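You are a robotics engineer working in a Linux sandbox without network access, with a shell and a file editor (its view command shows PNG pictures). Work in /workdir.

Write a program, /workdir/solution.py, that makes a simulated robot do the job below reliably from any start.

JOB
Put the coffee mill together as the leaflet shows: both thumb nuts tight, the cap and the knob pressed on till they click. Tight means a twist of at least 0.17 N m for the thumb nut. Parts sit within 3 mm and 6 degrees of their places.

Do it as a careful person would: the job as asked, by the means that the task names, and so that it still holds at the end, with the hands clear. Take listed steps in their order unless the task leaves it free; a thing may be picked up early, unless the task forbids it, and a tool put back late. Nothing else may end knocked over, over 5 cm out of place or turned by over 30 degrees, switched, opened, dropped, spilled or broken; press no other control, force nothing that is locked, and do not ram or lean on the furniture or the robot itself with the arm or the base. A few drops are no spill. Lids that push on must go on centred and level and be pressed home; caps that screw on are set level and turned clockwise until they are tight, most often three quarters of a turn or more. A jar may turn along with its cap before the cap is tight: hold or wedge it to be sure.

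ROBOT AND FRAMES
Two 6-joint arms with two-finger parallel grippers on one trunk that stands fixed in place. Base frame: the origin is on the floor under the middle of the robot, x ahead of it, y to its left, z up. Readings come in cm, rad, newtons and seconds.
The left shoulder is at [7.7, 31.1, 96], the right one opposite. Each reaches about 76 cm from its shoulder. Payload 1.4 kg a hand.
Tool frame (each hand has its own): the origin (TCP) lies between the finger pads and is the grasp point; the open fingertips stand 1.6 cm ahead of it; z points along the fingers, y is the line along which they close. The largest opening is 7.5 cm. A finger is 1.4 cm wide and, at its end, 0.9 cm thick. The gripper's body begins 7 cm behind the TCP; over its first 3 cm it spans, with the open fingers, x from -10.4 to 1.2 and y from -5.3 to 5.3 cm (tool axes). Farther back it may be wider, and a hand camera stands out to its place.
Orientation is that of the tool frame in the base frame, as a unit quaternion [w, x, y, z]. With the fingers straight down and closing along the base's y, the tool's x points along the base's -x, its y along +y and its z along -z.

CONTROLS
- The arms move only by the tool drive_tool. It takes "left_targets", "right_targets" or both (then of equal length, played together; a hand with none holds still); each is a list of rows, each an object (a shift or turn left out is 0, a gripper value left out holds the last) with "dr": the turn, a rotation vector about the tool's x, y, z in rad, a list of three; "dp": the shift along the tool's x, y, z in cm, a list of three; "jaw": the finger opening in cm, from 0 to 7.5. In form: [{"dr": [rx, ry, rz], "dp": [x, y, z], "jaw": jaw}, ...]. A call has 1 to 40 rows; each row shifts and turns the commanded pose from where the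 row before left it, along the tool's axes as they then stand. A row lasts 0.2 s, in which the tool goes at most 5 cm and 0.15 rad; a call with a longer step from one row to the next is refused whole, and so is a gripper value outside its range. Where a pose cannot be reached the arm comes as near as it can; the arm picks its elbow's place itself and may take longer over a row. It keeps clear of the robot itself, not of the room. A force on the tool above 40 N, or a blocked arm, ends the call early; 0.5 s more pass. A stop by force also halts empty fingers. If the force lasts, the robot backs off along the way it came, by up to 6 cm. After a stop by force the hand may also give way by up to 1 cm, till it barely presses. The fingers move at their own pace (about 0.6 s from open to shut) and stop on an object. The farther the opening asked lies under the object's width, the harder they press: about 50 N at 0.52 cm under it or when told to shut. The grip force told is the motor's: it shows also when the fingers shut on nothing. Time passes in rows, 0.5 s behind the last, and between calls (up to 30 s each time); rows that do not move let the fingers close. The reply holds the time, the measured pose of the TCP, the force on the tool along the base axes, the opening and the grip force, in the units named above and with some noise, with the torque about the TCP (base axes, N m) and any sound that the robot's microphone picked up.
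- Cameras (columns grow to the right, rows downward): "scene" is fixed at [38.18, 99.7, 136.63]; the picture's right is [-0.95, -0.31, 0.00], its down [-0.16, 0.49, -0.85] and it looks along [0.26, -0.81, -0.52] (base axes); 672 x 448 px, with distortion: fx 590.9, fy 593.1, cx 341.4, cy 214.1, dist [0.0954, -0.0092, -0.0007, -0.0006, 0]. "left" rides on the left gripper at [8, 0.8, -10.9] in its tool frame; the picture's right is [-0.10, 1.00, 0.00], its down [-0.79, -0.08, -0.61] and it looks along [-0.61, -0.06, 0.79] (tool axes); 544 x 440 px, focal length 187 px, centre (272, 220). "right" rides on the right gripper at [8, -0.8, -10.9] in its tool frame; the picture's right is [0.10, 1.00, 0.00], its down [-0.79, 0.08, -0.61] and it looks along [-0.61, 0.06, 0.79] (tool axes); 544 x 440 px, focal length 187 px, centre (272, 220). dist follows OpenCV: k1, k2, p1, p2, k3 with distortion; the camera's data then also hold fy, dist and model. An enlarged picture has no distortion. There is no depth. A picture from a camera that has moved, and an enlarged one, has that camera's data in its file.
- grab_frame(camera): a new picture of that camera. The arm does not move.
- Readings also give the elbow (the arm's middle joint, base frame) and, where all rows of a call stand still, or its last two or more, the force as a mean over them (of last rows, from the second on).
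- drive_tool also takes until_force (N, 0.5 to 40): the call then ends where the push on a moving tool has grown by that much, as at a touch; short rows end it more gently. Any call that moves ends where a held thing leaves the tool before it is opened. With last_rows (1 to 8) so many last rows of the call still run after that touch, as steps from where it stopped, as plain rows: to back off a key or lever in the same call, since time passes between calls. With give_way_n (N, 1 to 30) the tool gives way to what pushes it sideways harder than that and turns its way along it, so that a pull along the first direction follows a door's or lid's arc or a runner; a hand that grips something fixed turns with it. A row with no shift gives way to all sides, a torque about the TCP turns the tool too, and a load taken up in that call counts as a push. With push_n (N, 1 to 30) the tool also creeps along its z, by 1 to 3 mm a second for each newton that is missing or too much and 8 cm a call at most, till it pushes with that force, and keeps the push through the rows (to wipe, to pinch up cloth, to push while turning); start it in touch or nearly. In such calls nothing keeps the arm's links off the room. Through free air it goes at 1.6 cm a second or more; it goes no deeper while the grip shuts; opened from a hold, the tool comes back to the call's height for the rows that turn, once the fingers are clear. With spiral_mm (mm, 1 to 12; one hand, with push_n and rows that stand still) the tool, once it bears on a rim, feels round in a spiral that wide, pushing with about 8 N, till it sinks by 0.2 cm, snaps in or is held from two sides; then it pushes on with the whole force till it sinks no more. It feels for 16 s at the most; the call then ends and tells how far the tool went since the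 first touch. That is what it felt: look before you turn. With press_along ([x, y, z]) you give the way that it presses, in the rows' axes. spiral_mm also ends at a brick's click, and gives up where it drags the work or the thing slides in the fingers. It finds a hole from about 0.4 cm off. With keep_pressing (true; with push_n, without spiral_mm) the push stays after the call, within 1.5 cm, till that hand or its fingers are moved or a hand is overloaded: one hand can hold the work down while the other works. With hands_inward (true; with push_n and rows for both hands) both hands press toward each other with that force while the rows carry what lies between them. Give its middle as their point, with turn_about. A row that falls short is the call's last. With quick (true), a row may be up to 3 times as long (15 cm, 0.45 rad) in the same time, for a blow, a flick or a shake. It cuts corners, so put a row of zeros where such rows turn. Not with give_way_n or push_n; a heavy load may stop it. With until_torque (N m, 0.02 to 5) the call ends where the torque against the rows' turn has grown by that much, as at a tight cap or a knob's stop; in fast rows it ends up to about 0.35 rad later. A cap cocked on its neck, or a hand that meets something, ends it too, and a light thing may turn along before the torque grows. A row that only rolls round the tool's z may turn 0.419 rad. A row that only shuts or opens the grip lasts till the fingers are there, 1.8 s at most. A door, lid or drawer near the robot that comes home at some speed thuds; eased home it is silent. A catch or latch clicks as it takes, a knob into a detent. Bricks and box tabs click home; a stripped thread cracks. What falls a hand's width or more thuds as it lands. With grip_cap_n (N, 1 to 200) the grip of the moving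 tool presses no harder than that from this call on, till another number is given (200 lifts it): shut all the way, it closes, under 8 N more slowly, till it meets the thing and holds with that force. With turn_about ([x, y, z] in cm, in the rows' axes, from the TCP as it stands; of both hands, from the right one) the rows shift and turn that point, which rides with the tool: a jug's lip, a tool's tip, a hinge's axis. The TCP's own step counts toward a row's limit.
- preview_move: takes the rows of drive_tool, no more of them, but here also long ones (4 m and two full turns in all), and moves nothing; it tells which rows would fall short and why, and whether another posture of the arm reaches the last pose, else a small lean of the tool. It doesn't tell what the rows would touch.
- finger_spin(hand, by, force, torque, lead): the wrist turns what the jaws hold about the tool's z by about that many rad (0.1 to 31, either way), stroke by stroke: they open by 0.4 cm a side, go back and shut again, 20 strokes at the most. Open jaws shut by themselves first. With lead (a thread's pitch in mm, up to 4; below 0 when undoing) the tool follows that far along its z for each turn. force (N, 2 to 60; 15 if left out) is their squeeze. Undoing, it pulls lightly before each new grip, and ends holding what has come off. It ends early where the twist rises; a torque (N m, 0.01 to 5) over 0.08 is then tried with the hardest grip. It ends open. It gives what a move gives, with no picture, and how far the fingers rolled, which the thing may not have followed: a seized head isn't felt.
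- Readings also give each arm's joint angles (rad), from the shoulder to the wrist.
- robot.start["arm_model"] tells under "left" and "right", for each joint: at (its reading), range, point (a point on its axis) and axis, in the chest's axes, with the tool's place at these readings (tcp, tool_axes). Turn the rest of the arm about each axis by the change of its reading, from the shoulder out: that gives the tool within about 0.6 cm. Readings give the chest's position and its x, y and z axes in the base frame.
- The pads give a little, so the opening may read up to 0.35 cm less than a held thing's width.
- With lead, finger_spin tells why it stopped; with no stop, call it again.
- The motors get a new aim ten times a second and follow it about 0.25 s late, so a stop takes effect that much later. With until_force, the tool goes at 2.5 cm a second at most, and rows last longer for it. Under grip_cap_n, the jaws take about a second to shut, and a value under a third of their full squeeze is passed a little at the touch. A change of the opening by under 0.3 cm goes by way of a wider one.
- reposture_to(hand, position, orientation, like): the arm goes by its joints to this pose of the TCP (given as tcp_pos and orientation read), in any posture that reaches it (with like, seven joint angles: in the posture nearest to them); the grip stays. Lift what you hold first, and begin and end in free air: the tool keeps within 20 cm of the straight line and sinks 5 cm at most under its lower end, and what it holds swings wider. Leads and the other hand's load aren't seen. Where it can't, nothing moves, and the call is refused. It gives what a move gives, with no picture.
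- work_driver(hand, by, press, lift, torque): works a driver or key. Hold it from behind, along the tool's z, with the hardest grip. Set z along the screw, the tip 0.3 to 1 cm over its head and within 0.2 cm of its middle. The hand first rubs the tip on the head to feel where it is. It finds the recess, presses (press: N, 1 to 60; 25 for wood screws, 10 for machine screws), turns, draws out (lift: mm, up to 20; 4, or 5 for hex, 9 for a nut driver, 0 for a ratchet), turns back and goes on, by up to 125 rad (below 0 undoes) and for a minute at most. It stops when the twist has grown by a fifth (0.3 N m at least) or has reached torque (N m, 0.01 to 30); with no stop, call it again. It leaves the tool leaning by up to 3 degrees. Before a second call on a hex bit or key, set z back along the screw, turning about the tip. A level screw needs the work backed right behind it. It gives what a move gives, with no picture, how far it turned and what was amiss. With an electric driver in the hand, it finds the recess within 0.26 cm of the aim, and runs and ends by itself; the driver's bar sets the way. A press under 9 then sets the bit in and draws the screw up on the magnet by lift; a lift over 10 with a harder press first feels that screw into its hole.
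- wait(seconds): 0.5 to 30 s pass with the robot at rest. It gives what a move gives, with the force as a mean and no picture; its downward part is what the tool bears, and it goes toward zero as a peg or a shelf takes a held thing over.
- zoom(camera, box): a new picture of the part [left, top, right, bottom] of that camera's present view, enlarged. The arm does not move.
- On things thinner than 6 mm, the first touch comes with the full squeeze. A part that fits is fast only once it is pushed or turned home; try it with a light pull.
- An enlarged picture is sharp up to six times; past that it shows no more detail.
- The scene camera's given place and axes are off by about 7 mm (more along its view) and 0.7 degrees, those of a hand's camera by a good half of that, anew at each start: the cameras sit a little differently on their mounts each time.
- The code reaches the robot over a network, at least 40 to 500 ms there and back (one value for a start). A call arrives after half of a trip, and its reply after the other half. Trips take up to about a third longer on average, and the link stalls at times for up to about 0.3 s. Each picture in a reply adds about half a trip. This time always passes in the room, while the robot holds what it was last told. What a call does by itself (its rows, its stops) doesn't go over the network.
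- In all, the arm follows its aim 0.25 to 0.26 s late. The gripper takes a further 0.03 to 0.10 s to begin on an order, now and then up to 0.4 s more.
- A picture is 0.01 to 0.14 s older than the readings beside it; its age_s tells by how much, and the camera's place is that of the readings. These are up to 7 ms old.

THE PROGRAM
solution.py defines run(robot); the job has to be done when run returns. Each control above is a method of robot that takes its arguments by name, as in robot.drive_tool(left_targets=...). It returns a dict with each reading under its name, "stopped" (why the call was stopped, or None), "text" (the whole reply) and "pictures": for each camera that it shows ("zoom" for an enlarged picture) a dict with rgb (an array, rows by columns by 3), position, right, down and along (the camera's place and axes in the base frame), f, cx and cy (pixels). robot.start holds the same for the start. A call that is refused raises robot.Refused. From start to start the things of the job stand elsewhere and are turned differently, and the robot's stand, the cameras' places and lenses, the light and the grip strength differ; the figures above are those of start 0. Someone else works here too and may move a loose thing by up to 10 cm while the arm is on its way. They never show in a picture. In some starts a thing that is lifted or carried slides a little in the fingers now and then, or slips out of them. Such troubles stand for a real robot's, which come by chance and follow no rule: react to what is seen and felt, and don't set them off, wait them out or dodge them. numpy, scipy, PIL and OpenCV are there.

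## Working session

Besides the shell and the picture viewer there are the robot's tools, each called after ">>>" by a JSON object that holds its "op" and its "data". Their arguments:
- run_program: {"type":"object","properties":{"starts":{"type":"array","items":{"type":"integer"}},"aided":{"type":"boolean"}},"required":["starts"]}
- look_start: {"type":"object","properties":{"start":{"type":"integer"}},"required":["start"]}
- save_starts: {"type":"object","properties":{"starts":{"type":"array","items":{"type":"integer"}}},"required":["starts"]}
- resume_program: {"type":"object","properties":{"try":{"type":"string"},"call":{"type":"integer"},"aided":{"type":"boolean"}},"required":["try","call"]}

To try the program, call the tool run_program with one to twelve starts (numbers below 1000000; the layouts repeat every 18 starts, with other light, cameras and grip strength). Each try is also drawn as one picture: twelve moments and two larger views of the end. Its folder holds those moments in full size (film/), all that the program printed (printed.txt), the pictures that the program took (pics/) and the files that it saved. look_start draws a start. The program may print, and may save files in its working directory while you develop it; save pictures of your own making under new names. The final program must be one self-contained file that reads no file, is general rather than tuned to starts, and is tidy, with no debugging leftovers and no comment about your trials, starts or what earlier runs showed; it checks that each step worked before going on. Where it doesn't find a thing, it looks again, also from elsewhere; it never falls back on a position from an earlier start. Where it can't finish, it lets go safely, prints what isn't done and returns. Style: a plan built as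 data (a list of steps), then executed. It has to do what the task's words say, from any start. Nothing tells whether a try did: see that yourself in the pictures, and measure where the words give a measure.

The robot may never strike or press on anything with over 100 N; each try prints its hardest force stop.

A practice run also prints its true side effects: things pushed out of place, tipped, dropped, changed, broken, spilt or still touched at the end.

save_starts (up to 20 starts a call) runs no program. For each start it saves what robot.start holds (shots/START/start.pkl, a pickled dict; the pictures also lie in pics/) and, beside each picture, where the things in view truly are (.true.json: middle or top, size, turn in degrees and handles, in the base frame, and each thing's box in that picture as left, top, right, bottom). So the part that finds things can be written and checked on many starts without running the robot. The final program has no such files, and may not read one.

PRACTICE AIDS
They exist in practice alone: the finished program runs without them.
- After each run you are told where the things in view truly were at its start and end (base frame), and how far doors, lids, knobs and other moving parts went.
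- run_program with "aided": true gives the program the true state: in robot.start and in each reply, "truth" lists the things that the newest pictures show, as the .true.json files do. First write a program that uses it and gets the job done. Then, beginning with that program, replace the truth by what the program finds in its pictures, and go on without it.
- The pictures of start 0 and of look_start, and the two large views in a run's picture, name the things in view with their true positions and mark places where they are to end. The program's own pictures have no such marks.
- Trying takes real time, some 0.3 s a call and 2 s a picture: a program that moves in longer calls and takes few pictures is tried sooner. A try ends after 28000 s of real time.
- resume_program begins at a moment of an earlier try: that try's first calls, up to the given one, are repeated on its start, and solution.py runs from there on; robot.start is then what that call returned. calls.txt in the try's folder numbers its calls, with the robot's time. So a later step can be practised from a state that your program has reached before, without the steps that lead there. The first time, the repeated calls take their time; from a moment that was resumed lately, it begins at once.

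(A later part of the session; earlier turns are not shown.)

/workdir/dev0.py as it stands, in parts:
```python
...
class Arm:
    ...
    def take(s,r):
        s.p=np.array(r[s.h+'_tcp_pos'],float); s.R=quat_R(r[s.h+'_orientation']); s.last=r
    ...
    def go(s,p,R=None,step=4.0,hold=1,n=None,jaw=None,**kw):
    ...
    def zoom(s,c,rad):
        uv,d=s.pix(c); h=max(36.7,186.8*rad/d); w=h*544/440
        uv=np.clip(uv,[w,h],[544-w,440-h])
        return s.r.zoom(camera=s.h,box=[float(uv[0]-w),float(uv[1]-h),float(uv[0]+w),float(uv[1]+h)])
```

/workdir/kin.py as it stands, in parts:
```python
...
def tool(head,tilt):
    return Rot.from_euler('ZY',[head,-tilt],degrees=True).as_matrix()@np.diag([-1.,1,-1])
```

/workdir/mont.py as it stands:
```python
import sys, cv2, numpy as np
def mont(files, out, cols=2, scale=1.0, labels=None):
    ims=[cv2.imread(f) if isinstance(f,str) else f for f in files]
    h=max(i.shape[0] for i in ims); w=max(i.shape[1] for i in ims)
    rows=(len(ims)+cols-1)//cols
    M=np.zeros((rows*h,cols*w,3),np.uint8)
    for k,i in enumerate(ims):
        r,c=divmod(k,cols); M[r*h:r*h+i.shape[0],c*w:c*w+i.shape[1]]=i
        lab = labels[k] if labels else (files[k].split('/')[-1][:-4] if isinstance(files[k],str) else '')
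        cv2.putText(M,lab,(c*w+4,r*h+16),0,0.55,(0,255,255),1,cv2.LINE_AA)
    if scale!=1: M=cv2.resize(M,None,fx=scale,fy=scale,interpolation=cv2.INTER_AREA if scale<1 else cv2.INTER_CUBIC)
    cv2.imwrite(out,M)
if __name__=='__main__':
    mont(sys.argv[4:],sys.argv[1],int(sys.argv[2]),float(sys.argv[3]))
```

>>> {"op": "run_program", "data": {"starts": [0,5]}}

```text
start 0: the program ran to its end; ended at 102 s after 113 calls; force stops 0; side effects: none; picture: runs/004_start0/film.png
truly, at the start (base frame, cm): coffee mill middle [51.6, 11.5, 79.6], turned -89.0 degrees; grounds cup middle [48.3, 44.3, 76.6], turned -88.0 degrees; mill spindle middle [67.1, 31.5, 81.4], turned -88.0 degrees; cone burr middle [57.6, 31.1, 76.3], turned -88.0 degrees; coil spring middle [59.3, 40.2, 75.7], turned -88.0 degrees; ring burr middle [47.6, 30.8, 76.0], turned -88.0 degrees; bean hopper middle [63.6, -16.3, 77.2], turned -91.0 degrees; hopper cover middle [53.7, -11.2, 75.5], turned -91.0 degrees; setting ring middle [43.5, -27.2, 75.1], turned -91.0 degrees; mill crank middle [43.6, -17.5, 76.8], turned -91.0 degrees; thumb nut middle [65.6, 46.9, 75.3], turned -88.0 degrees; thumb nut middle [65.8, 40.4, 75.3], turned -88.0 degrees; spindle cap middle [53.6, -18.7, 75.3], turned -91.0 degrees; crank knob middle [53.5, -25.7, 76.3], turned -91.0 degrees; duster middle [47.4, 62.4, 74.7]; burr tray middle [55.8, 38.1, 75.1], turned -88.0 degrees
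truly, at the end (base frame, cm): coffee mill middle [51.6, 11.5, 79.6], turned -89.0 degrees; grounds cup middle [48.3, 44.3, 76.6], turned -88.0 degrees; mill spindle middle [67.1, 31.5, 81.4], turned -88.0 degrees; cone burr middle [57.6, 31.1, 76.3], turned -88.0 degrees; coil spring middle [59.3, 40.2, 75.7], turned -88.0 degrees; ring burr middle [47.6, 30.8, 76.0], turned -88.0 degrees; bean hopper middle [63.6, -16.3, 77.2], turned -91.0 degrees; hopper cover middle [53.7, -11.2, 75.5], turned -91.0 degrees; mill crank middle [43.6, -17.5, 76.8], turned -91.0 degrees; thumb nut middle [65.6, 46.9, 75.3], turned -88.0 degrees; thumb nut middle [65.8, 40.4, 75.3], turned -88.0 degrees; spindle cap middle [53.6, -18.7, 75.3], turned -91.0 degrees; crank knob middle [53.5, -25.7, 76.3], turned -91.0 degrees; crank tray middle [53.6, -18.2, 74.9], turned -91.0 degrees; burr tray middle [55.8, 38.1, 75.1], turned -88.0 degrees; duster middle [47.4, 62.4, 74.7]
cmd [ 43.5 -27.2  84. ] err [-0.03  0.06 -0.26] rot [-0.16  0.52  0.37] F [0.6, 0.8, -0.6] None 73.9 1.94 []
right cmd [ 43.5 -27.2  79.7] err [0.3  0.04 0.44] rot [ 0.05 -0.42  0.19] F [0.1, 0.3, -0.1] None 75.2 0.96 []
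VIEW setting ring 35
right cmd [ 43.5 -27.2  84. ] err [-0.25 -0.03 -0.61] rot [-0.02  0.67  0.3 ] F [0.5, -0.4, -0.1] None 76.9 0.96 []
right cmd [ 45.5 -27.2  84. ] err [ 0.01 -0.03  0.31] rot [-0.21 -0.58  0.09] F [0.0, -0.1, 0.7] None 78.8 1.88 []
right cmd [ 45.5 -27.2  79.7] err [ 0.36 -0.01  0.63] rot [-0.19 -1.15  0.09] F [-0.6, -0.1, 1.4] None 80.1 1.91 []
VIEW setting ring 0
right cmd [ 45.5 -27.2  84. ] err [-0.41 -0.13 -0.74] rot [-0.27  1.02  0.09] F [-0.1, -0.2, -0.7] None 81.8 1.36 []
right cmd [ 53.5 -25.7  84. ] err [ 0.04 -0.2  -0.51] rot [-0.09  0.66 -0.03] F [1.7, -0.5, 0.2] None 83.7 2.37 []
right cmd [ 53.5 -25.7  81.5] err [ 0.37 -0.19  0.96] rot [ 0.13 -1.03 -0.1 ] F [-0.6, -0.3, 1.6] None 84.8 1.2 []
VIEW crank knob 35
right cmd [ 53.5 -25.7  84. ] err [-0.6  -0.23 -1.24] rot [-0.09  1.5  -0.13] F [0.3, -0.3, -1.6] None 86.4 1.15 []
right cmd [ 53.6 -18.7  84. ] err [ 0.17 -0.17  0.56] rot [ 0.42 -0.84 -0.25] F [-2.0, -0.7, -0.1] None 87.6 1.31 []
right cmd [ 53.6 -18.7  81.1] err [ 0.4  -0.1   0.83] rot [ 0.36 -0.59 -0.14] F [0.1, -0.2, 0.7] None 88.7 1.03 []
VIEW spindle cap 35
right cmd [ 53.6 -18.7  84. ] err [-0.52 -0.29 -1.28] rot [-0.12  1.65 -0.21] F [0.5, 0.7, -1.7] None 90.3 1.41 []
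right cmd [ 53.7 -11.2  84. ] err [-0.02 -0.16  0.4 ] rot [ 0.33 -0.56  0.61] F [-0.6, -0.5, 0.2] None 91.5 2.06 []
right cmd [ 53.7 -11.2  80.6] err [ 0.2  -0.07  0.76] rot [ 0.34 -0.78  0.24] F [0.9, 0.5, 0.1] None 92.6 1.04 []
VIEW hopper cover 35
right cmd [ 53.7 -11.2  84. ] err [-0.62 -0.41 -1.4 ] rot [-0.49  1.4   0.3 ] F [-0.2, 0.2, -0.9] None 94.2 1.23 []
right cmd [ 53.7 -11.2  84. ] err [-0.1   0.07  0.55] rot [-0.06 -0.62  0.47] F [-2.8, -1.6, -0.4] None 95.9 1.63 []
right cmd [ 53.7 -11.2  80.6] err [0.07 0.11 0.4 ] rot [-0.08 -0.39  0.34] F [1.9, 0.2, -0.1] None 96.9 1.91 []
VIEW hopper cover 10
right cmd [ 53.7 -11.2  85. ] err [-0.2  -0.02 -0.01] rot [-0.5   0.26  0.43] F [-3.0, -0.1, 0.2] None 98.7 1.19 []
right cmd [ 63.6 -16.3  85. ] err [0.29 0.41 0.28] rot [ 0.53 -0.26  0.23] F [1.9, 1.5, 0.2] None 100.4 1.67 []
right cmd [ 63.6 -16.3  84. ] err [-0.16  0.31  0.13] rot [0.47 0.35 0.33] F [1.4, -0.1, -0.2] None 101.4 1.33 []
VIEW bean hopper 40
skip bean hopper 30
wall 1797837962.6883245 162.83228540420532

start 5: the program ran to its end; ended at 110 s after 113 calls; force stops 0; side effects: none; picture: runs/004_start5/film.png
truly, at the start (base frame, cm): coffee mill middle [52.2, 11.8, 79.6], turned -94.0 degrees; grounds cup middle [41.0, 41.9, 76.6], turned -90.0 degrees; mill spindle middle [59.3, 28.3, 81.4], turned -90.0 degrees; cone burr middle [49.8, 28.4, 76.3], turned -90.0 degrees; coil spring middle [51.8, 37.4, 75.7], turned -90.0 degrees; ring burr middle [39.8, 28.4, 76.0], turned -90.0 degrees; bean hopper middle [58.0, -12.1, 77.2], turned -88.0 degrees; hopper cover middle [47.8, -7.5, 75.5], turned -88.0 degrees; setting ring middle [38.5, -24.1, 75.1], turned -88.0 degrees; mill crank middle [38.1, -14.4,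 76.8], turned -88.0 degrees; thumb nut middle [58.4, 43.8, 75.3], turned -90.0 degrees; thumb nut middle [58.3, 37.3, 75.3], turned -90.0 degrees; spindle cap middle [48.1, -15.0, 75.3], turned -88.0 degrees; crank knob middle [48.4, -22.0, 76.3], turned -88.0 degrees; crank tray middle [48.1, -14.5, 74.9], turned -88.0 degrees; duster middle [42.4, 62.4, 74.7]
truly, at the end (base frame, cm): coffee mill middle [52.2, 11.8, 79.6], turned -94.0 degrees; grounds cup middle [41.0, 41.9, 76.6], turned -90.0 degrees; mill spindle middle [59.3, 28.3, 81.4], turned -90.0 degrees; cone burr middle [49.8, 28.4, 76.3], turned -90.0 degrees; coil spring middle [51.8, 37.4, 75.7], turned -90.0 degrees; ring burr middle [39.8, 28.4, 76.0], turned -90.0 degrees; bean hopper middle [58.0, -12.1, 77.2], turned -88.0 degrees; hopper cover middle [47.8, -7.5, 75.5], turned -88.0 degrees; setting ring middle [38.5, -24.1, 75.1], turned -88.0 degrees; mill crank middle [38.1, -14.4, 76.8], turned -88.0 degrees; thumb nut middle [58.4, 43.8, 75.3], turned -90.0 degrees; thumb nut middle [58.3, 37.3, 75.3], turned -90.0 degrees; spindle cap middle [48.1, -15.0, 75.3], turned -88.0 degrees; crank knob middle [48.4, -22.0, 76.3], turned -88.0 degrees; crank tray middle [48.1, -14.5, 74.9], turned -88.0 degrees; burr tray middle [48.3, 35.4, 75.1], turned -90.0 degrees
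04  0.31  0.05] F [-0.3, 0.8, -1.3] None 77.9 1.13 []
right cmd [ 40.5 -24.1  84. ] err [-0.17  0.27  0.04] rot [ 0.51 -0.53  0.04] F [-1.8, -0.4, -0.1] None 79.8 1.51 []
right cmd [ 40.5 -24.1  79.7] err [0.26 0.34 0.52] rot [ 0.53 -0.76  0.04] F [-0.3, 0.4, 0.5] None 81.2 1.91 []
VIEW setting ring 0
right cmd [ 40.5 -24.1  84. ] err [-0.3   0.22 -0.65] rot [0.28 0.72 0.04] F [0.3, -0.3, -0.5] None 83.2 1.34 []
right cmd [ 48.4 -22.   84. ] err [-0.02 -0.14 -0.48] rot [-0.27  0.87 -0.16] F [2.5, 0.4, 0.1] None 85.3 2.32 []
right cmd [ 48.4 -22.   81.5] err [0.3 0.  0.6] rot [ 0.08 -0.55 -0.09] F [0.3, -1.0, 1.1] None 86.5 2.95 []
VIEW crank knob 35
right cmd [ 48.4 -22.   84. ] err [-0.54 -0.18 -1.08] rot [-0.35  1.34 -0.04] F [-0.1, -0.1, -0.3] None 88.3 1.41 []
right cmd [ 48.1 -15.   84. ] err [ 0.07 -0.16  0.36] rot [ 0.46 -0.83 -0.32] F [-1.1, -0.4, -0.6] None 89.6 1.3 []
right cmd [ 48.1 -15.   81.1] err [ 0.25 -0.07  0.68] rot [ 0.4  -0.48 -0.32] F [0.1, 0.2, 0.3] None 90.8 1.15 []
VIEW spindle cap 35
right cmd [ 48.1 -15.   84. ] err [-0.43 -0.31 -0.97] rot [-0.26  1.21 -0.3 ] F [0.3, 0.1, -1.0] None 92.6 1.23 []
right cmd [47.8 -7.5 84. ] err [-0.09 -0.17  0.14] rot [ 0.38 -0.23  0.53] F [-1.2, -0.8, 0.2] None 93.9 1.43 []
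right cmd [47.8 -7.5 80.6] err [0.18 0.02 0.65] rot [ 0.43 -0.33  0.41] F [1.0, 0.8, 0.7] None 95.0 1.12 []
VIEW hopper cover 35
right cmd [47.8 -7.5 84. ] err [-0.39 -0.33 -1.09] rot [-0.46  1.36  0.45] F [-1.5, -0.1, -1.1] None 96.8 1.63 []
right cmd [47.8 -7.5 84. ] err [-0.02  0.11  0.34] rot [-0.15 -0.73  0.64] F [-2.2, -2.0, -0.1] None 98.6 2.44 []
right cmd [47.8 -7.5 80.6] err [0.18 0.25 0.74] rot [-0.14 -0.84  0.64] F [-0.1, 0.2, 0.0] None 99.7 1.35 []
VIEW hopper cover 10
right cmd [47.8 -7.5 85. ] err [-0.36 -0.13 -1.28] rot [-1.14  1.1   0.57] F [-1.0, -0.1, -0.4] None 101.7 1.29 []
right cmd [ 58.  -12.1  85. ] err [-0.26  0.33 -0.72] rot [0.02 1.2  0.08] F [2.1, 1.2, 0.2] None 103.5 1.8 []
right cmd [ 58.  -12.1  84. ] err [0.05 0.44 0.22] rot [0.31 0.24 0.16] F [1.2, 1.0, 0.4] None 104.6 1.87 []
VIEW bean hopper 40
right cmd [ 58.  -12.1  89. ] err [-0.3   0.28 -1.11] rot [0.04 0.99 0.08] F [-0.7, 0.0, -1.2] None 107.0 1.65 []
right cmd [ 59.  -12.1  89. ] err [0.03 0.16 0.47] rot [ 0.03 -0.94  0.02] F [-2.7, -1.2, 0.5] None 108.4 1.39 []
right cmd [ 59.  -12.1  89. ] err [0.04 0.16 0.48] rot [ 0.16 -1.07  0.05] F [-2.8, -0.4, -0.2] None 109.5 1.11 []
VIEW bean hopper 30
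wall 1797837970.6859918 170.4337441921234
```

```bash
cd /workdir; ls runs/004_start0/pics/*zoom.png | tr '\n' ' '; grep -E "VIEW|skip" runs/004_start0/printed.txt | tr '\n' ';'; python - <<'EOF'
from mont import mont
import glob,cv2
f=sorted(glob.glob('runs/004_start0/pics/*zoom.png'))
ims=[cv2.imread(x)[::-1,::-1].copy() for x in f]; lab=[x.split('/')[-1][:3] for x in f]
mont(ims[:9],'pics/a.png',3,1,lab[:9]); mont(ims[9:15],'pics/b.png',3,1,lab[9:15]); mont(ims[15:],'pics/c.png',3,1,lab[15:])
EOF
```

```text
runs/004_start0/pics/007_zoom.png runs/004_start0/pics/012_zoom.png runs/004_start0/pics/018_zoom.png runs/004_start0/pics/024_zoom.png runs/004_start0/pics/030_zoom.png runs/004_start0/pics/036_zoom.png runs/004_start0/pics/041_zoom.png runs/004_start0/pics/047_zoom.png runs/004_start0/pics/053_zoom.png runs/004_start0/pics/054_zoom.png runs/004_start0/pics/055_zoom.png runs/004_start0/pics/062_zoom.png runs/004_start0/pics/063_zoom.png runs/004_start0/pics/069_zoom.png runs/004_start0/pics/074_zoom.png runs/004_start0/pics/083_zoom.png runs/004_start0/pics/088_zoom.png runs/004_start0/pics/094_zoom.png runs/004_start0/pics/100_zoom.png runs/004_start0/pics/106_zoom.png runs/004_start0/pics/111_zoom.png runs/004_start0/pics/117_zoom.png runs/004_start0/pics/123_zoom.png runs/004_start0/pics/129_zoom.png runs/004_start0/pics/130_zoom.png VIEW grounds cup 5;VIEW grounds cup 30;VIEW thumb nut 35;VIEW coil spring 35;VIEW cone burr 35;VIEW cone burr 15;VIEW ring burr 35;VIEW ring burr 0;VIEW mill spindle 35;VIEW coffee mill 20;VIEW coffee mill 35;VIEW coffee mill 20;VIEW mill crank 0;VIEW mill crank 35;VIEW setting ring 35;VIEW setting ring 0;VIEW crank knob 35;VIEW spindle cap 35;VIEW hopper cover 35;VIEW hopper cover 10;VIEW bean hopper 40;skip bean hopper 30;
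```

View /workdir/pics/a.png

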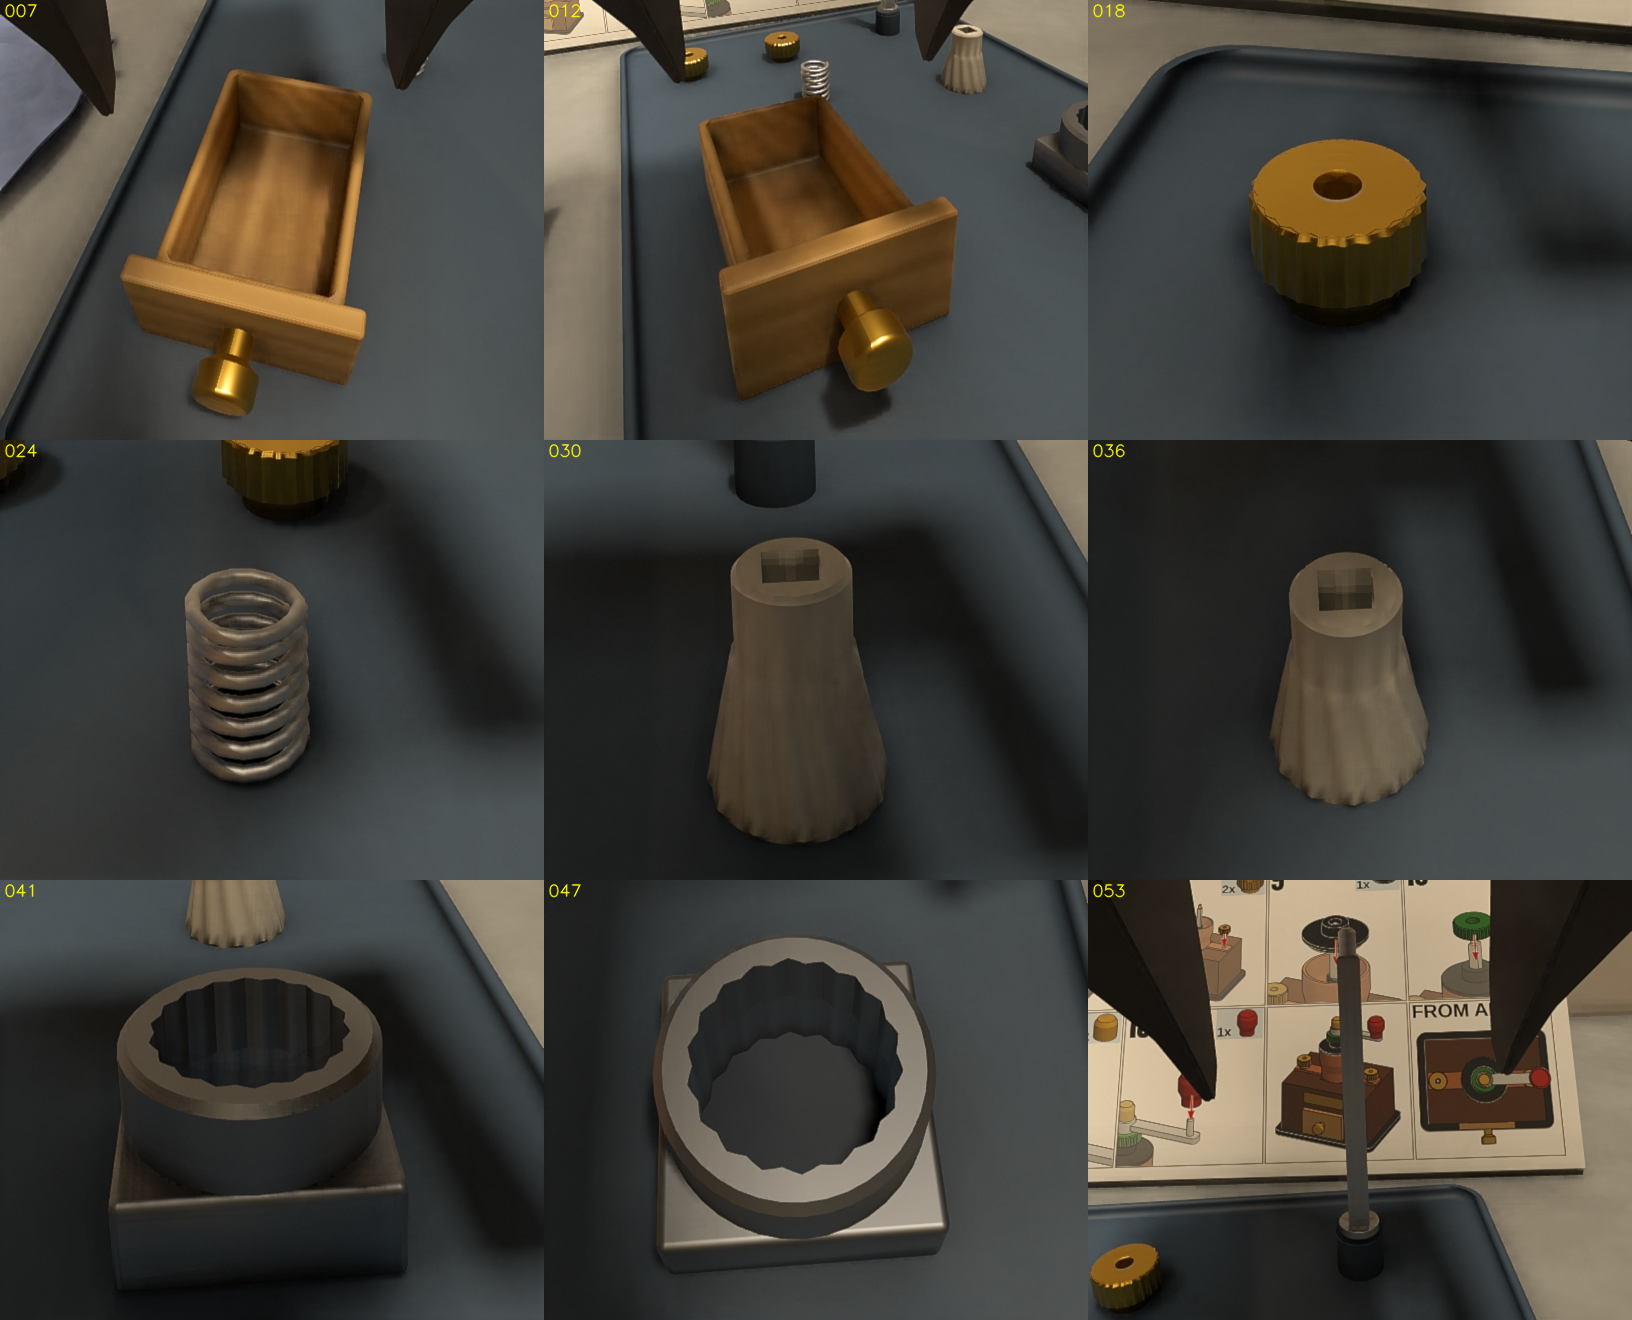

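View /workdir/pics/b.png

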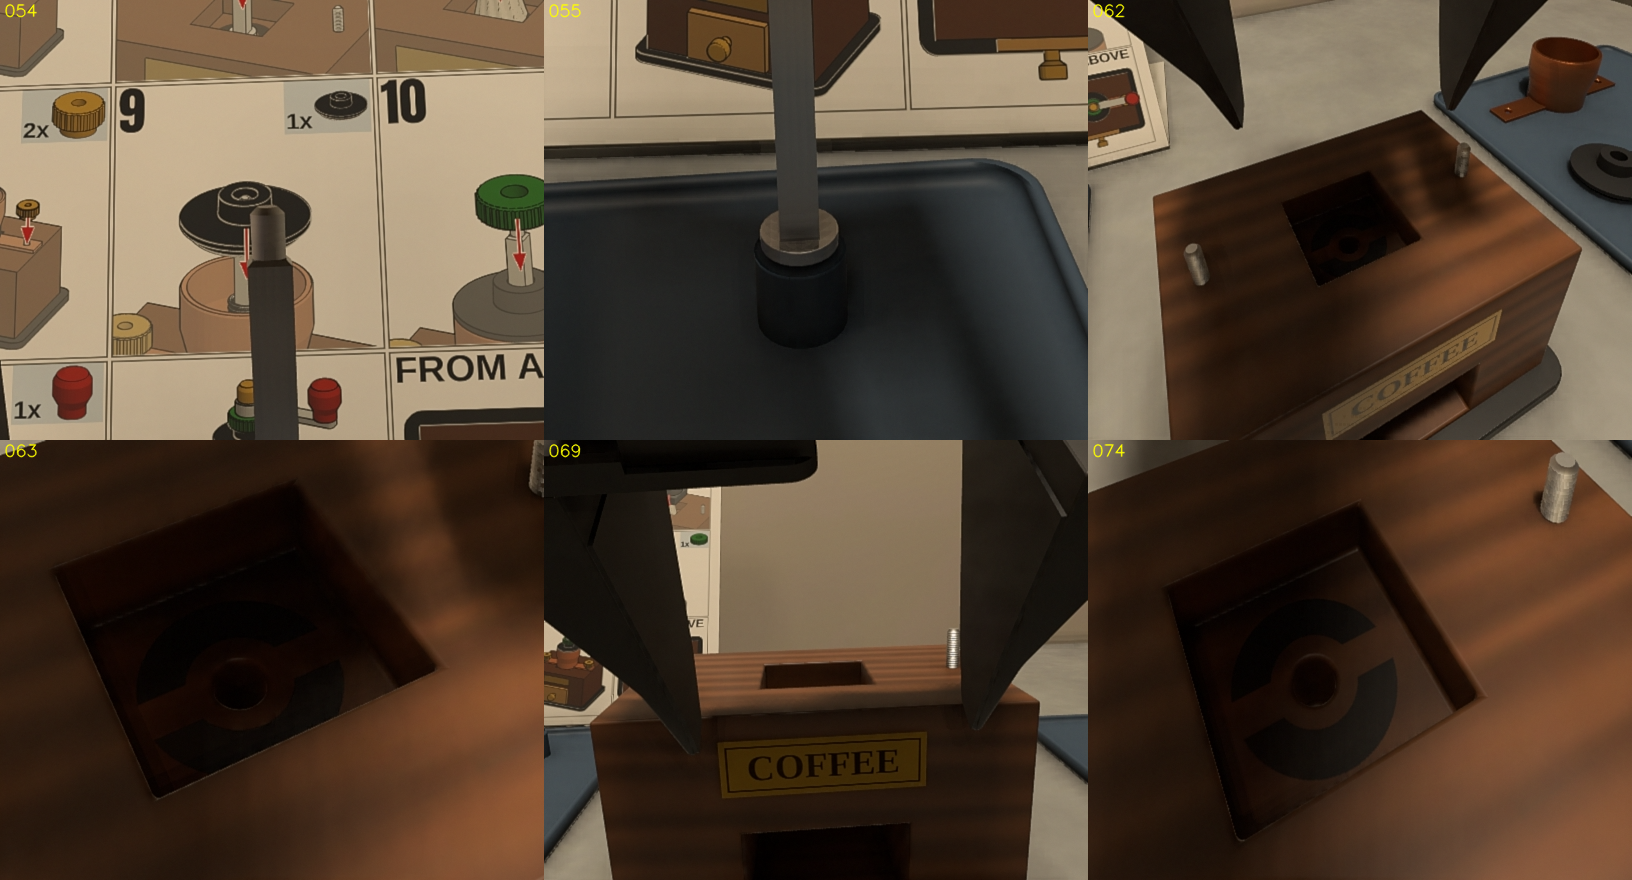

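View /workdir/pics/c.png

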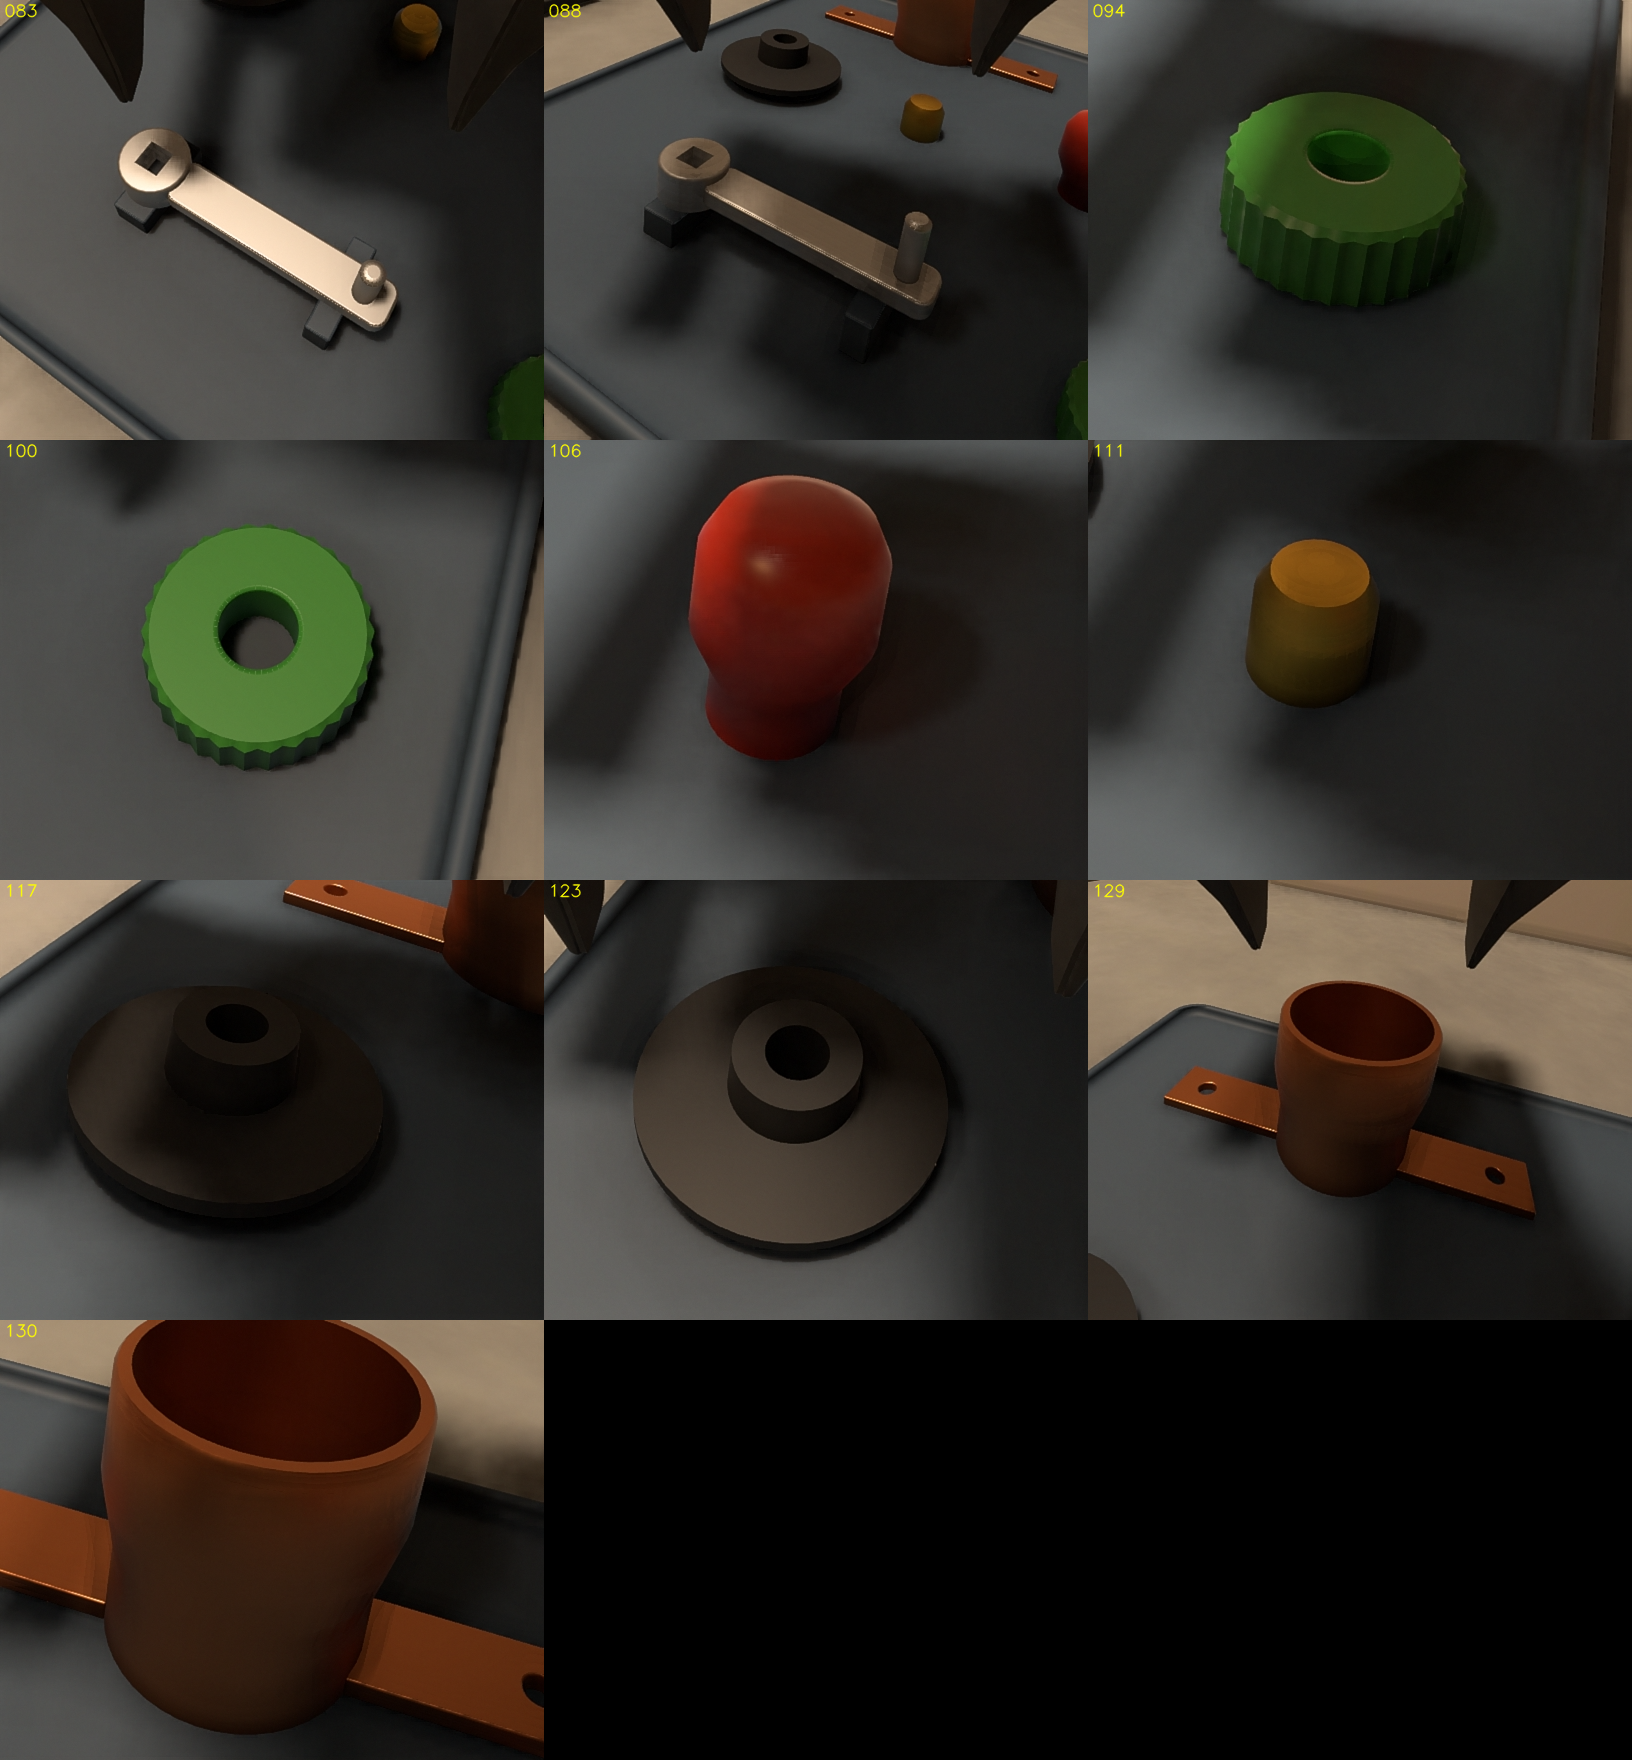

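```bash
cd /workdir; python - <<'EOF'
import pickle
for i in range(18):
    s=pickle.load(open(f'shots/{i}/start.pkl','rb'))
    print(i,[(c,p['f'],p['cx'],p['cy'],p.get('dist') is not None,p['rgb'].shape[:2],p['rgb'].mean().round()) for c,p in s['pictures'].items()])
EOF
cat > solution.py <<'EOF'
import sys; sys.path.insert(0,'/workdir')
from dev0 import *
import pickle
def run(robot):
    L=Arm(robot,'left'); R=Arm(robot,'right')
    L.go([42,25,97],tool(-20,35))
    R.go([42,-15,97],tool(10,35))
    L.go([48,6,96],tool(-60,40))
    for j in [7.5,4,2,0]:
        L.go(L.cp,jaw=j,hold=3); print('jaw',L.last['left_grip_width'],L.last['left_gripper_force'])
        robot.zoom(camera='left',box=[172,139,372,301])
        robot.zoom(camera='left',box=[0,0,544,440])
    L.go(L.cp,jaw=3,hold=3)
    R.go([44,-8,97],tool(70,45))
    R.zoom(L.p+[0,0,3],9); R.zoom(L.p,3); robot.grab_frame(camera='right')
    L.go([46,6,96],tool(-15,40))
    R.go([44,-8,97],tool(75,45))
    R.zoom(L.p+[0,0,3],9); R.zoom(L.p,3); robot.grab_frame(camera='right')
    sc=robot.start['pictures']['scene']
    x=np.array([sc['right'],sc['down'],sc['along']])@(L.p+[-4,0,4]-sc['position']); u=sc['cx']+sc['f']*x[0]/x[2]; v=max(70,sc['cy']+sc['f']*x[1]/x[2])
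    robot.zoom(camera='scene',box=[u-105,v-70,u+105,v+70])
    R.go([38,-25,97],tool(20,35))
    def wig(A,amp,dirs):
        rows=[]; prev=np.zeros(3)
        for k,a in enumerate(amp+[0]):
            o=np.array(dirs)*a*(-1)**k; rows.append(dict(dp=(A.cR.T@(o-prev)).tolist())); prev=o
        r=robot.drive_tool(left_targets=rows+[dict(dp=[0,0,0])]); A.take(r)
        print('wig',amp,(A.p-A.cp).round(2),np.degrees(Rot.from_matrix(A.R@A.cR.T).as_rotvec()).round(2),r['clock'])
    c=np.array([51.6,11.5,96])
    for d in ([0,0,3],[0,0,-3],[0,3,0],[0,-3,0],[3,0,0],[-3,0,0]):
        L.go(c+d,tool(-22,35)); L.go(c)
        robot.grab_frame(camera='left')
        wig(L,[1.5,1.2,.9,.6,.3],[.5,.4,1])
        robot.grab_frame(camera='left')
    L.go([40,11.5,92],tool(0,40),jaw=0)
    L.go([40,11.5,81.5])
    robot.grab_frame(camera='left')
    for k in range(7):
        L.go(L.cp+[1,0,0],until_force=15,hold=0)
    robot.grab_frame(camera='left')
    L.go([38,11.5,84])
EOF
```

```text
0 [('scene', 590.9, 341.4, 214.1, True, (448, 672), np.float64(92.0)), ('right', 186.8, 272.0, 220.0, False, (440, 544), np.float64(65.0)), ('left', 186.8, 272.0, 220.0, False, (440, 544), np.float64(64.0))]
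1 [('scene', 582.7, 341.4, 214.1, True, (448, 672), np.float64(78.0)), ('right', 186.8, 272.0, 220.0, False, (440, 544), np.float64(61.0)), ('left', 186.8, 272.0, 220.0, False, (440, 544), np.float64(76.0))]
2 [('scene', 535.3, 341.4, 214.1, True, (448, 672), np.float64(87.0)), ('right', 186.8, 272.0, 220.0, False, (440, 544), np.float64(61.0)), ('left', 186.8, 272.0, 220.0, False, (440, 544), np.float64(76.0))]
3 [('scene', 610.6, 341.4, 214.1, True, (448, 672), np.float64(78.0)), ('right', 186.8, 272.0, 220.0, False, (440, 544), np.float64(56.0)), ('left', 186.8, 272.0, 220.0, False, (440, 544), np.float64(59.0))]
4 [('scene', 610.6, 341.4, 214.1, True, (448, 672), np.float64(75.0)), ('right', 186.8, 272.0, 220.0, False, (440, 544), np.float64(55.0)), ('left', 186.8, 272.0, 220.0, False, (440, 544), np.float64(52.0))]
5 [('scene', 577.9, 341.4, 214.1, True, (448, 672), np.float64(86.0)), ('right', 186.8, 272.0, 220.0, False, (440, 544), np.float64(60.0)), ('left', 186.8, 272.0, 220.0, False, (440, 544), np.float64(67.0))]
6 [('scene', 610.6, 341.4, 214.1, True, (448, 672), np.float64(88.0)), ('right', 186.8, 272.0, 220.0, False, (440, 544), np.float64(62.0)), ('left', 186.8, 272.0, 220.0, False, (440, 544), np.float64(81.0))]
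7 [('scene', 610.6, 341.4, 214.1, True, (448, 672), np.float64(70.0)), ('right', 186.8, 272.0, 220.0, False, (440, 544), np.float64(60.0)), ('left', 186.8, 272.0, 220.0, False, (440, 544), np.float64(76.0))]
8 [('scene', 518.2, 341.4, 214.1, True, (448, 672), np.float64(69.0)), ('right', 186.8, 272.0, 220.0, False, (440, 544), np.float64(63.0)), ('left', 186.8, 272.0, 220.0, False, (440, 544), np.float64(65.0))]
9 [('scene', 553.5, 341.4, 214.1, True, (448, 672), np.float64(91.0)), ('right', 186.8, 272.0, 220.0, False, (440, 544), np.float64(59.0)), ('left', 186.8, 272.0, 220.0, False, (440, 544), np.float64(64.0))]
10 [('scene', 610.6, 341.4, 214.1, True, (448, 672), np.float64(82.0)), ('right', 186.8, 272.0, 220.0, False, (440, 544), np.float64(57.0)), ('left', 186.8, 272.0, 220.0, False, (440, 544), np.float64(53.0))]
11 [('scene', 610.6, 341.4, 214.1, True, (448, 672), np.float64(79.0)), ('right', 186.8, 272.0, 220.0, False, (440, 544), np.float64(56.0)), ('left', 186.8, 272.0, 220.0, False, (440, 544), np.float64(62.0))]
12 [('scene', 610.6, 341.4, 214.1, True, (448, 672), np.float64(90.0)), ('right', 186.8, 272.0, 220.0, False, (440, 544), np.float64(54.0)), ('left', 186.8, 272.0, 220.0, False, (440, 544), np.float64(81.0))]
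13 [('scene', 610.6, 341.4, 214.1, True, (448, 672), np.float64(78.0)), ('right', 186.8, 272.0, 220.0, False, (440, 544), np.float64(60.0)), ('left', 186.8, 272.0, 220.0, False, (440, 544), np.float64(54.0))]
14 [('scene', 610.6, 341.4, 214.1, True, (448, 672), np.float64(98.0)), ('right', 186.8, 272.0, 220.0, False, (440, 544), np.float64(56.0)), ('left', 186.8, 272.0, 220.0, False, (440, 544), np.float64(87.0))]
15 [('scene', 610.6, 341.4, 214.1, True, (448, 672), np.float64(91.0)), ('right', 186.8, 272.0, 220.0, False, (440, 544), np.float64(66.0)), ('left', 186.8, 272.0, 220.0, False, (440, 544), np.float64(61.0))]
16 [('scene', 610.6, 341.4, 214.1, True, (448, 672), np.float64(100.0)), ('right', 186.8, 272.0, 220.0, False, (440, 544), np.float64(49.0)), ('left', 186.8, 272.0, 220.0, False, (440, 544), np.float64(72.0))]
17 [('scene', 552.6, 341.4, 214.1, True, (448, 672), np.float64(81.0)), ('right', 186.8, 272.0, 220.0, False, (440, 544), np.float64(70.0)), ('left', 186.8, 272.0, 220.0, False, (440, 544), np.float64(68.0))]
```

>>> {"op": "run_program", "data": {"starts": [0]}}

```text
start 0: the program ran to its end; ended at 68 s after 69 calls; force stops 0; side effects: none; picture: runs/005_start0/film.png
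truly, at the start (base frame, cm): coffee mill middle [51.6, 11.5, 79.6], turned -89.0 degrees; grounds cup middle [48.3, 44.3, 76.6], turned -88.0 degrees; mill spindle middle [67.1, 31.5, 81.4], turned -88.0 degrees; cone burr middle [57.6, 31.1, 76.3], turned -88.0 degrees; coil spring middle [59.3, 40.2, 75.7], turned -88.0 degrees; ring burr middle [47.6, 30.8, 76.0], turned -88.0 degrees; bean hopper middle [63.6, -16.3, 77.2], turned -91.0 degrees; hopper cover middle [53.7, -11.2, 75.5], turned -91.0 degrees; setting ring middle [43.5, -27.2, 75.1], turned -91.0 degrees; mill crank middle [43.6, -17.5, 76.8], turned -91.0 degrees; thumb nut middle [65.6, 46.9, 75.3], turned -88.0 degrees; thumb nut middle [65.8, 40.4, 75.3], turned -88.0 degrees; spindle cap middle [53.6, -18.7, 75.3], turned -91.0 degrees; crank knob middle [53.5, -25.7, 76.3], turned -91.0 degrees; duster middle [47.4, 62.4, 74.7]; burr tray middle [55.8, 38.1, 75.1], turned -88.0 degrees
truly, at the end (base frame, cm): coffee mill middle [51.6, 11.5, 79.6], turned -89.0 degrees; grounds cup middle [48.3, 44.3, 76.6], turned -88.0 degrees; mill spindle middle [67.1, 31.5, 81.4], turned -88.0 degrees; cone burr middle [57.6, 31.1, 76.3], turned -88.0 degrees; coil spring middle [59.3, 40.2, 75.7], turned -88.0 degrees; ring burr middle [47.6, 30.8, 76.0], turned -88.0 degrees; bean hopper middle [63.6, -16.3, 77.2], turned -91.0 degrees; hopper cover middle [53.7, -11.2, 75.5], turned -91.0 degrees; setting ring middle [43.5, -27.2, 75.1], turned -91.0 degrees; mill crank middle [43.6, -17.5, 76.8], turned -91.0 degrees; thumb nut middle [65.6, 46.9, 75.3], turned -88.0 degrees; thumb nut middle [65.8, 40.4, 75.3], turned -88.0 degrees; spindle cap middle [53.6, -18.7, 75.3], turned -91.0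 degrees; crank knob middle [53.5, -25.7, 76.3], turned -91.0 degrees; crank tray middle [53.6, -18.2, 74.9], turned -91.0 degrees; burr tray middle [55.8, 38.1, 75.1], turned -88.0 degrees
] None 33.2 0.89 []
left cmd [51.6 11.5 96. ] err [-0.19  0.05 -0.73] rot [ 0.22  0.71 -0.1 ] F [-0.3, 0.1, -1.4] None 34.3 1.46 []
wig [1.5, 1.2, 0.9, 0.6, 0.3] [ 0.03  0.04 -0.15] [0.07 0.15 0.02] 36.6
left cmd [51.6 14.5 96. ] err [ 0.09 -0.15 -0.63] rot [0.54 1.02 0.22] F [1.6, 0.0, -0.2] None 37.9 1.23 []
left cmd [51.6 11.5 96. ] err [-0.11  0.08  0.31] rot [-0.28 -0.3  -0.31] F [-2.6, 0.9, -1.0] None 39.0 1.22 []
wig [1.5, 1.2, 0.9, 0.6, 0.3] [-0.12 -0.13 -0.02] [-0.02  0.27 -0.02] 41.3
left cmd [51.6  8.5 96. ] err [-0.15  0.11  0.28] rot [-0.35 -0.29 -0.45] F [-1.4, 1.1, -0.4] None 42.7 1.22 []
left cmd [51.6 11.5 96. ] err [ 0.06 -0.11 -0.71] rot [0.55 1.05 0.24] F [2.2, -1.4, 0.7] None 43.7 1.16 []
wig [1.5, 1.2, 0.9, 0.6, 0.3] [ 0.    0.09 -0.6 ] [ 0.35  0.83 -0.05] 46.0
left cmd [54.6 11.5 96. ] err [-0.16 -0.01  0.55] rot [-0.12 -0.67  0.13] F [-2.1, 2.1, -0.6] None 47.4 1.29 []
left cmd [51.6 11.5 96. ] err [ 0.    0.16 -0.68] rot [ 0.47  1.25 -0.19] F [1.9, -1.4, 0.4] None 48.4 1.38 []
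wig [1.5, 1.2, 0.9, 0.6, 0.3] [-0.09  0.12 -0.62] [ 0.24  0.82 -0.11] 50.7
left cmd [48.6 11.5 96. ] err [-0.01  0.   -0.23] rot [ 0.2   0.82 -0.35] F [1.2, -0.1, 1.0] None 52.1 1.41 []
left cmd [51.6 11.5 96. ] err [-0.26 -0.18  0.46] rot [-0.15 -0.44 -0.02] F [-2.4, 0.5, -1.0] None 53.1 1.92 []
wig [1.5, 1.2, 0.9, 0.6, 0.3] [-0.12 -0.02  0.08] [ 0.06  0.11 -0.  ] 55.5
left cmd [40.  11.5 92. ] err [ 0.03 -0.04 -0.47] rot [ 0.13  0.85 -0.69] F [0.5, -0.6, 0.5] None 57.4 2.03 []
left cmd [40.  11.5 81.5] err [ 0.3  -0.2   0.48] rot [-0.5  -0.24 -0.3 ] F [-0.4, 0.9, 0.7] None 58.9 2.44 []
left cmd [41.  11.5 81.5] err [-0.26  0.18 -0.09] rot [ 0.25  0.27 -0.03] F [-1.0, 0.2, 0.6] None 60.2 1.32 []
left cmd [42.  11.5 81.5] err [-0.21  0.15 -0.05] rot [0.11 0.01 0.04] F [-0.8, 0.7, 0.1] None 61.2 1.11 []
left cmd [43.  11.5 81.5] err [ 0.02 -0.05  0.11] rot [-0.15 -0.5   0.07] F [-2.1, 0.7, -0.7] None 62.3 0.99 []
left cmd [44.  11.5 81.5] err [ 0.06 -0.06  0.12] rot [-0.29 -0.5   0.14] F [-1.2, 0.3, 0.2] None 63.4 1.09 []
left cmd [45.  11.5 81.5] err [-0.58 -0.08  0.15] rot [ 0.19  0.27 -0.18] F [-4.6, 1.6, 1.5] None 64.5 1.83 []
left cmd [46.  11.5 81.5] err [-1.59  0.    0.21] rot [ 0.92  1.83 -0.52] F [-9.9, 1.2, 6.5] None 65.5 1.4 []
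left cmd [47.  11.5 81.5] err [-2.6   0.05  0.28] rot [ 1.59  3.75 -1.01] F [-14.3, 1.9, 10.8] None 66.6 1.49 []
left cmd [38.  11.5 84. ] err [ 0.48 -0.21 -0.04] rot [-0.35 -0.13 -0.37] F [2.0, -0.4, -0.6] None 68.4 1.69 []
```

```bash
cd /workdir; head -24 runs/005_start0/printed.txt | cut -c1-150; python - <<'EOF'
from mont import mont
import glob,cv2
f=sorted(glob.glob('runs/005_start0/pics/*zoom.png')); print([x[-12:-9] for x in f])
f=[f[k] for k in (0,4,6,8,9,10,11,12,1)]
ims=[cv2.imread(x) for x in f]; lab=[x.split('/')[-1][:3] for x in f]
import numpy as np
ims=[(255*(i/255.)**0.6).astype(np.uint8)[:440,:544] for i in ims]
mont(ims,'pics/a.png',3,1,lab)
EOF
```

```text
left cmd [42. 25. 97.] err [-0.08 -0.01  0.45] rot [-0.13 -0.71 -0.29] F [0.0, 0.6, 1.2] None 2.3 2.51 []
right cmd [ 42. -15.  97.] err [-0.53 -0.3  -0.38] rot [-0.07  0.67  0.34] F [-1.3, -0.6, -0.2] None 4.9 2.7 []
left cmd [48.  6. 96.] err [-0.22  0.33  0.06] rot [ 0.2  -0.36  0.8 ] F [-1.5, 0.9, -0.3] None 7.0 2.43 []
left cmd [48.  6. 96.] err [-0.22  0.32  0.07] rot [ 0.2  -0.36  0.8 ] F [-0.8, 0.5, -0.1] None 8.4 1.96 []
jaw 7.53 0.1
left cmd [48.  6. 96.] err [-0.22  0.3   0.09] rot [ 0.08 -0.42  0.69] F [-2.0, -0.7, -0.2] None 10.6 1.57 []
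jaw 3.98 0.1
left cmd [48.  6. 96.] err [-0.22  0.24  0.09] rot [-0.01 -0.37  0.65] F [-0.4, -0.4, -0.7] None 13.0 1.86 []
jaw 1.99 0.1
left cmd [48.  6. 96.] err [-0.2   0.21  0.05] rot [-0.08 -0.2   0.69] F [-1.5, 0.5, -1.0] None 15.2 1.68 []
jaw 0.0 38.6
left cmd [48.  6. 96.] err [-0.18  0.23  0.05] rot [-0.03 -0.4   0.6 ] F [-0.4, 0.7, 0.1] None 17.4 1.71 []
right cmd [44. -8. 97.] err [-0.24 -0.09  0.05] rot [-0.31 -0.61 -0.56] F [-1.1, 0.1, -0.9] None 19.8 2.31 []
left cmd [46.  6. 96.] err [ 0.3  -0.05 -0.3 ] rot [-0.16  0.01 -0.35] F [1.2, -1.3, 0.1] None 22.7 2.06 []
right cmd [44. -8. 97.] err [-0.23  0.01  0.01] rot [-0.19 -0.09 -0.45] F [-1.1, 0.2, -1.0] None 23.7 1.24 []
right cmd [ 38. -25.  97.] err [0.39 0.35 0.08] rot [ 0.06 -0.5   0.77] F [1.1, 0.4, -0.1] None 27.1 2.13 []
left cmd [51.6 11.5 99. ] err [-0.15  0.18  0.14] rot [-0.21 -0.39  0.57] F [-1.9, 1.0, -1.1] None 28.5 2.06 []
left cmd [51.6 11.5 96. ] err [0.05 0.   0.8 ] rot [-0.15 -0.44  0.33] F [1.0, 0.3, 1.0] None 29.6 0.99 []
wig [1.5, 1.2, 0.9, 0.6, 0.3] [-0.01  0.04  0.17] [-0.11 -0.19 -0.02] 31.9
left cmd [51.6 11.5 93. ] err [0.06 0.   0.64] rot [-0.15 -0.44 -0.02] F [0.7, -0.2, -0.1] None 33.2 0.89 []
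left cmd [51.6 11.5 96. ] err [-0.19  0.05 -0.73] rot [ 0.22  0.71 -0.1 ] F [-0.3, 0.1, -1.4] None 34.3 1.46 []
wig [1.5, 1.2, 0.9, 0.6, 0.3] [ 0.03  0.04 -0.15] [0.07 0.15 0.02] 36.6
left cmd [51.6 14.5 96. ] err [ 0.09 -0.15 -0.63] rot [0.54 1.02 0.22] F [1.6, 0.0, -0.2] None 37.9 1.23 []
left cmd [51.6 11.5 96. ] err [-0.11  0.08  0.31] rot [-0.28 -0.3  -0.31] F [-2.6, 0.9, -1.0] None 39.0 1.22 []
['006', '007', '009', '010', '013', '014', '016', '017', '021', '022', '026', '027', '029']
```

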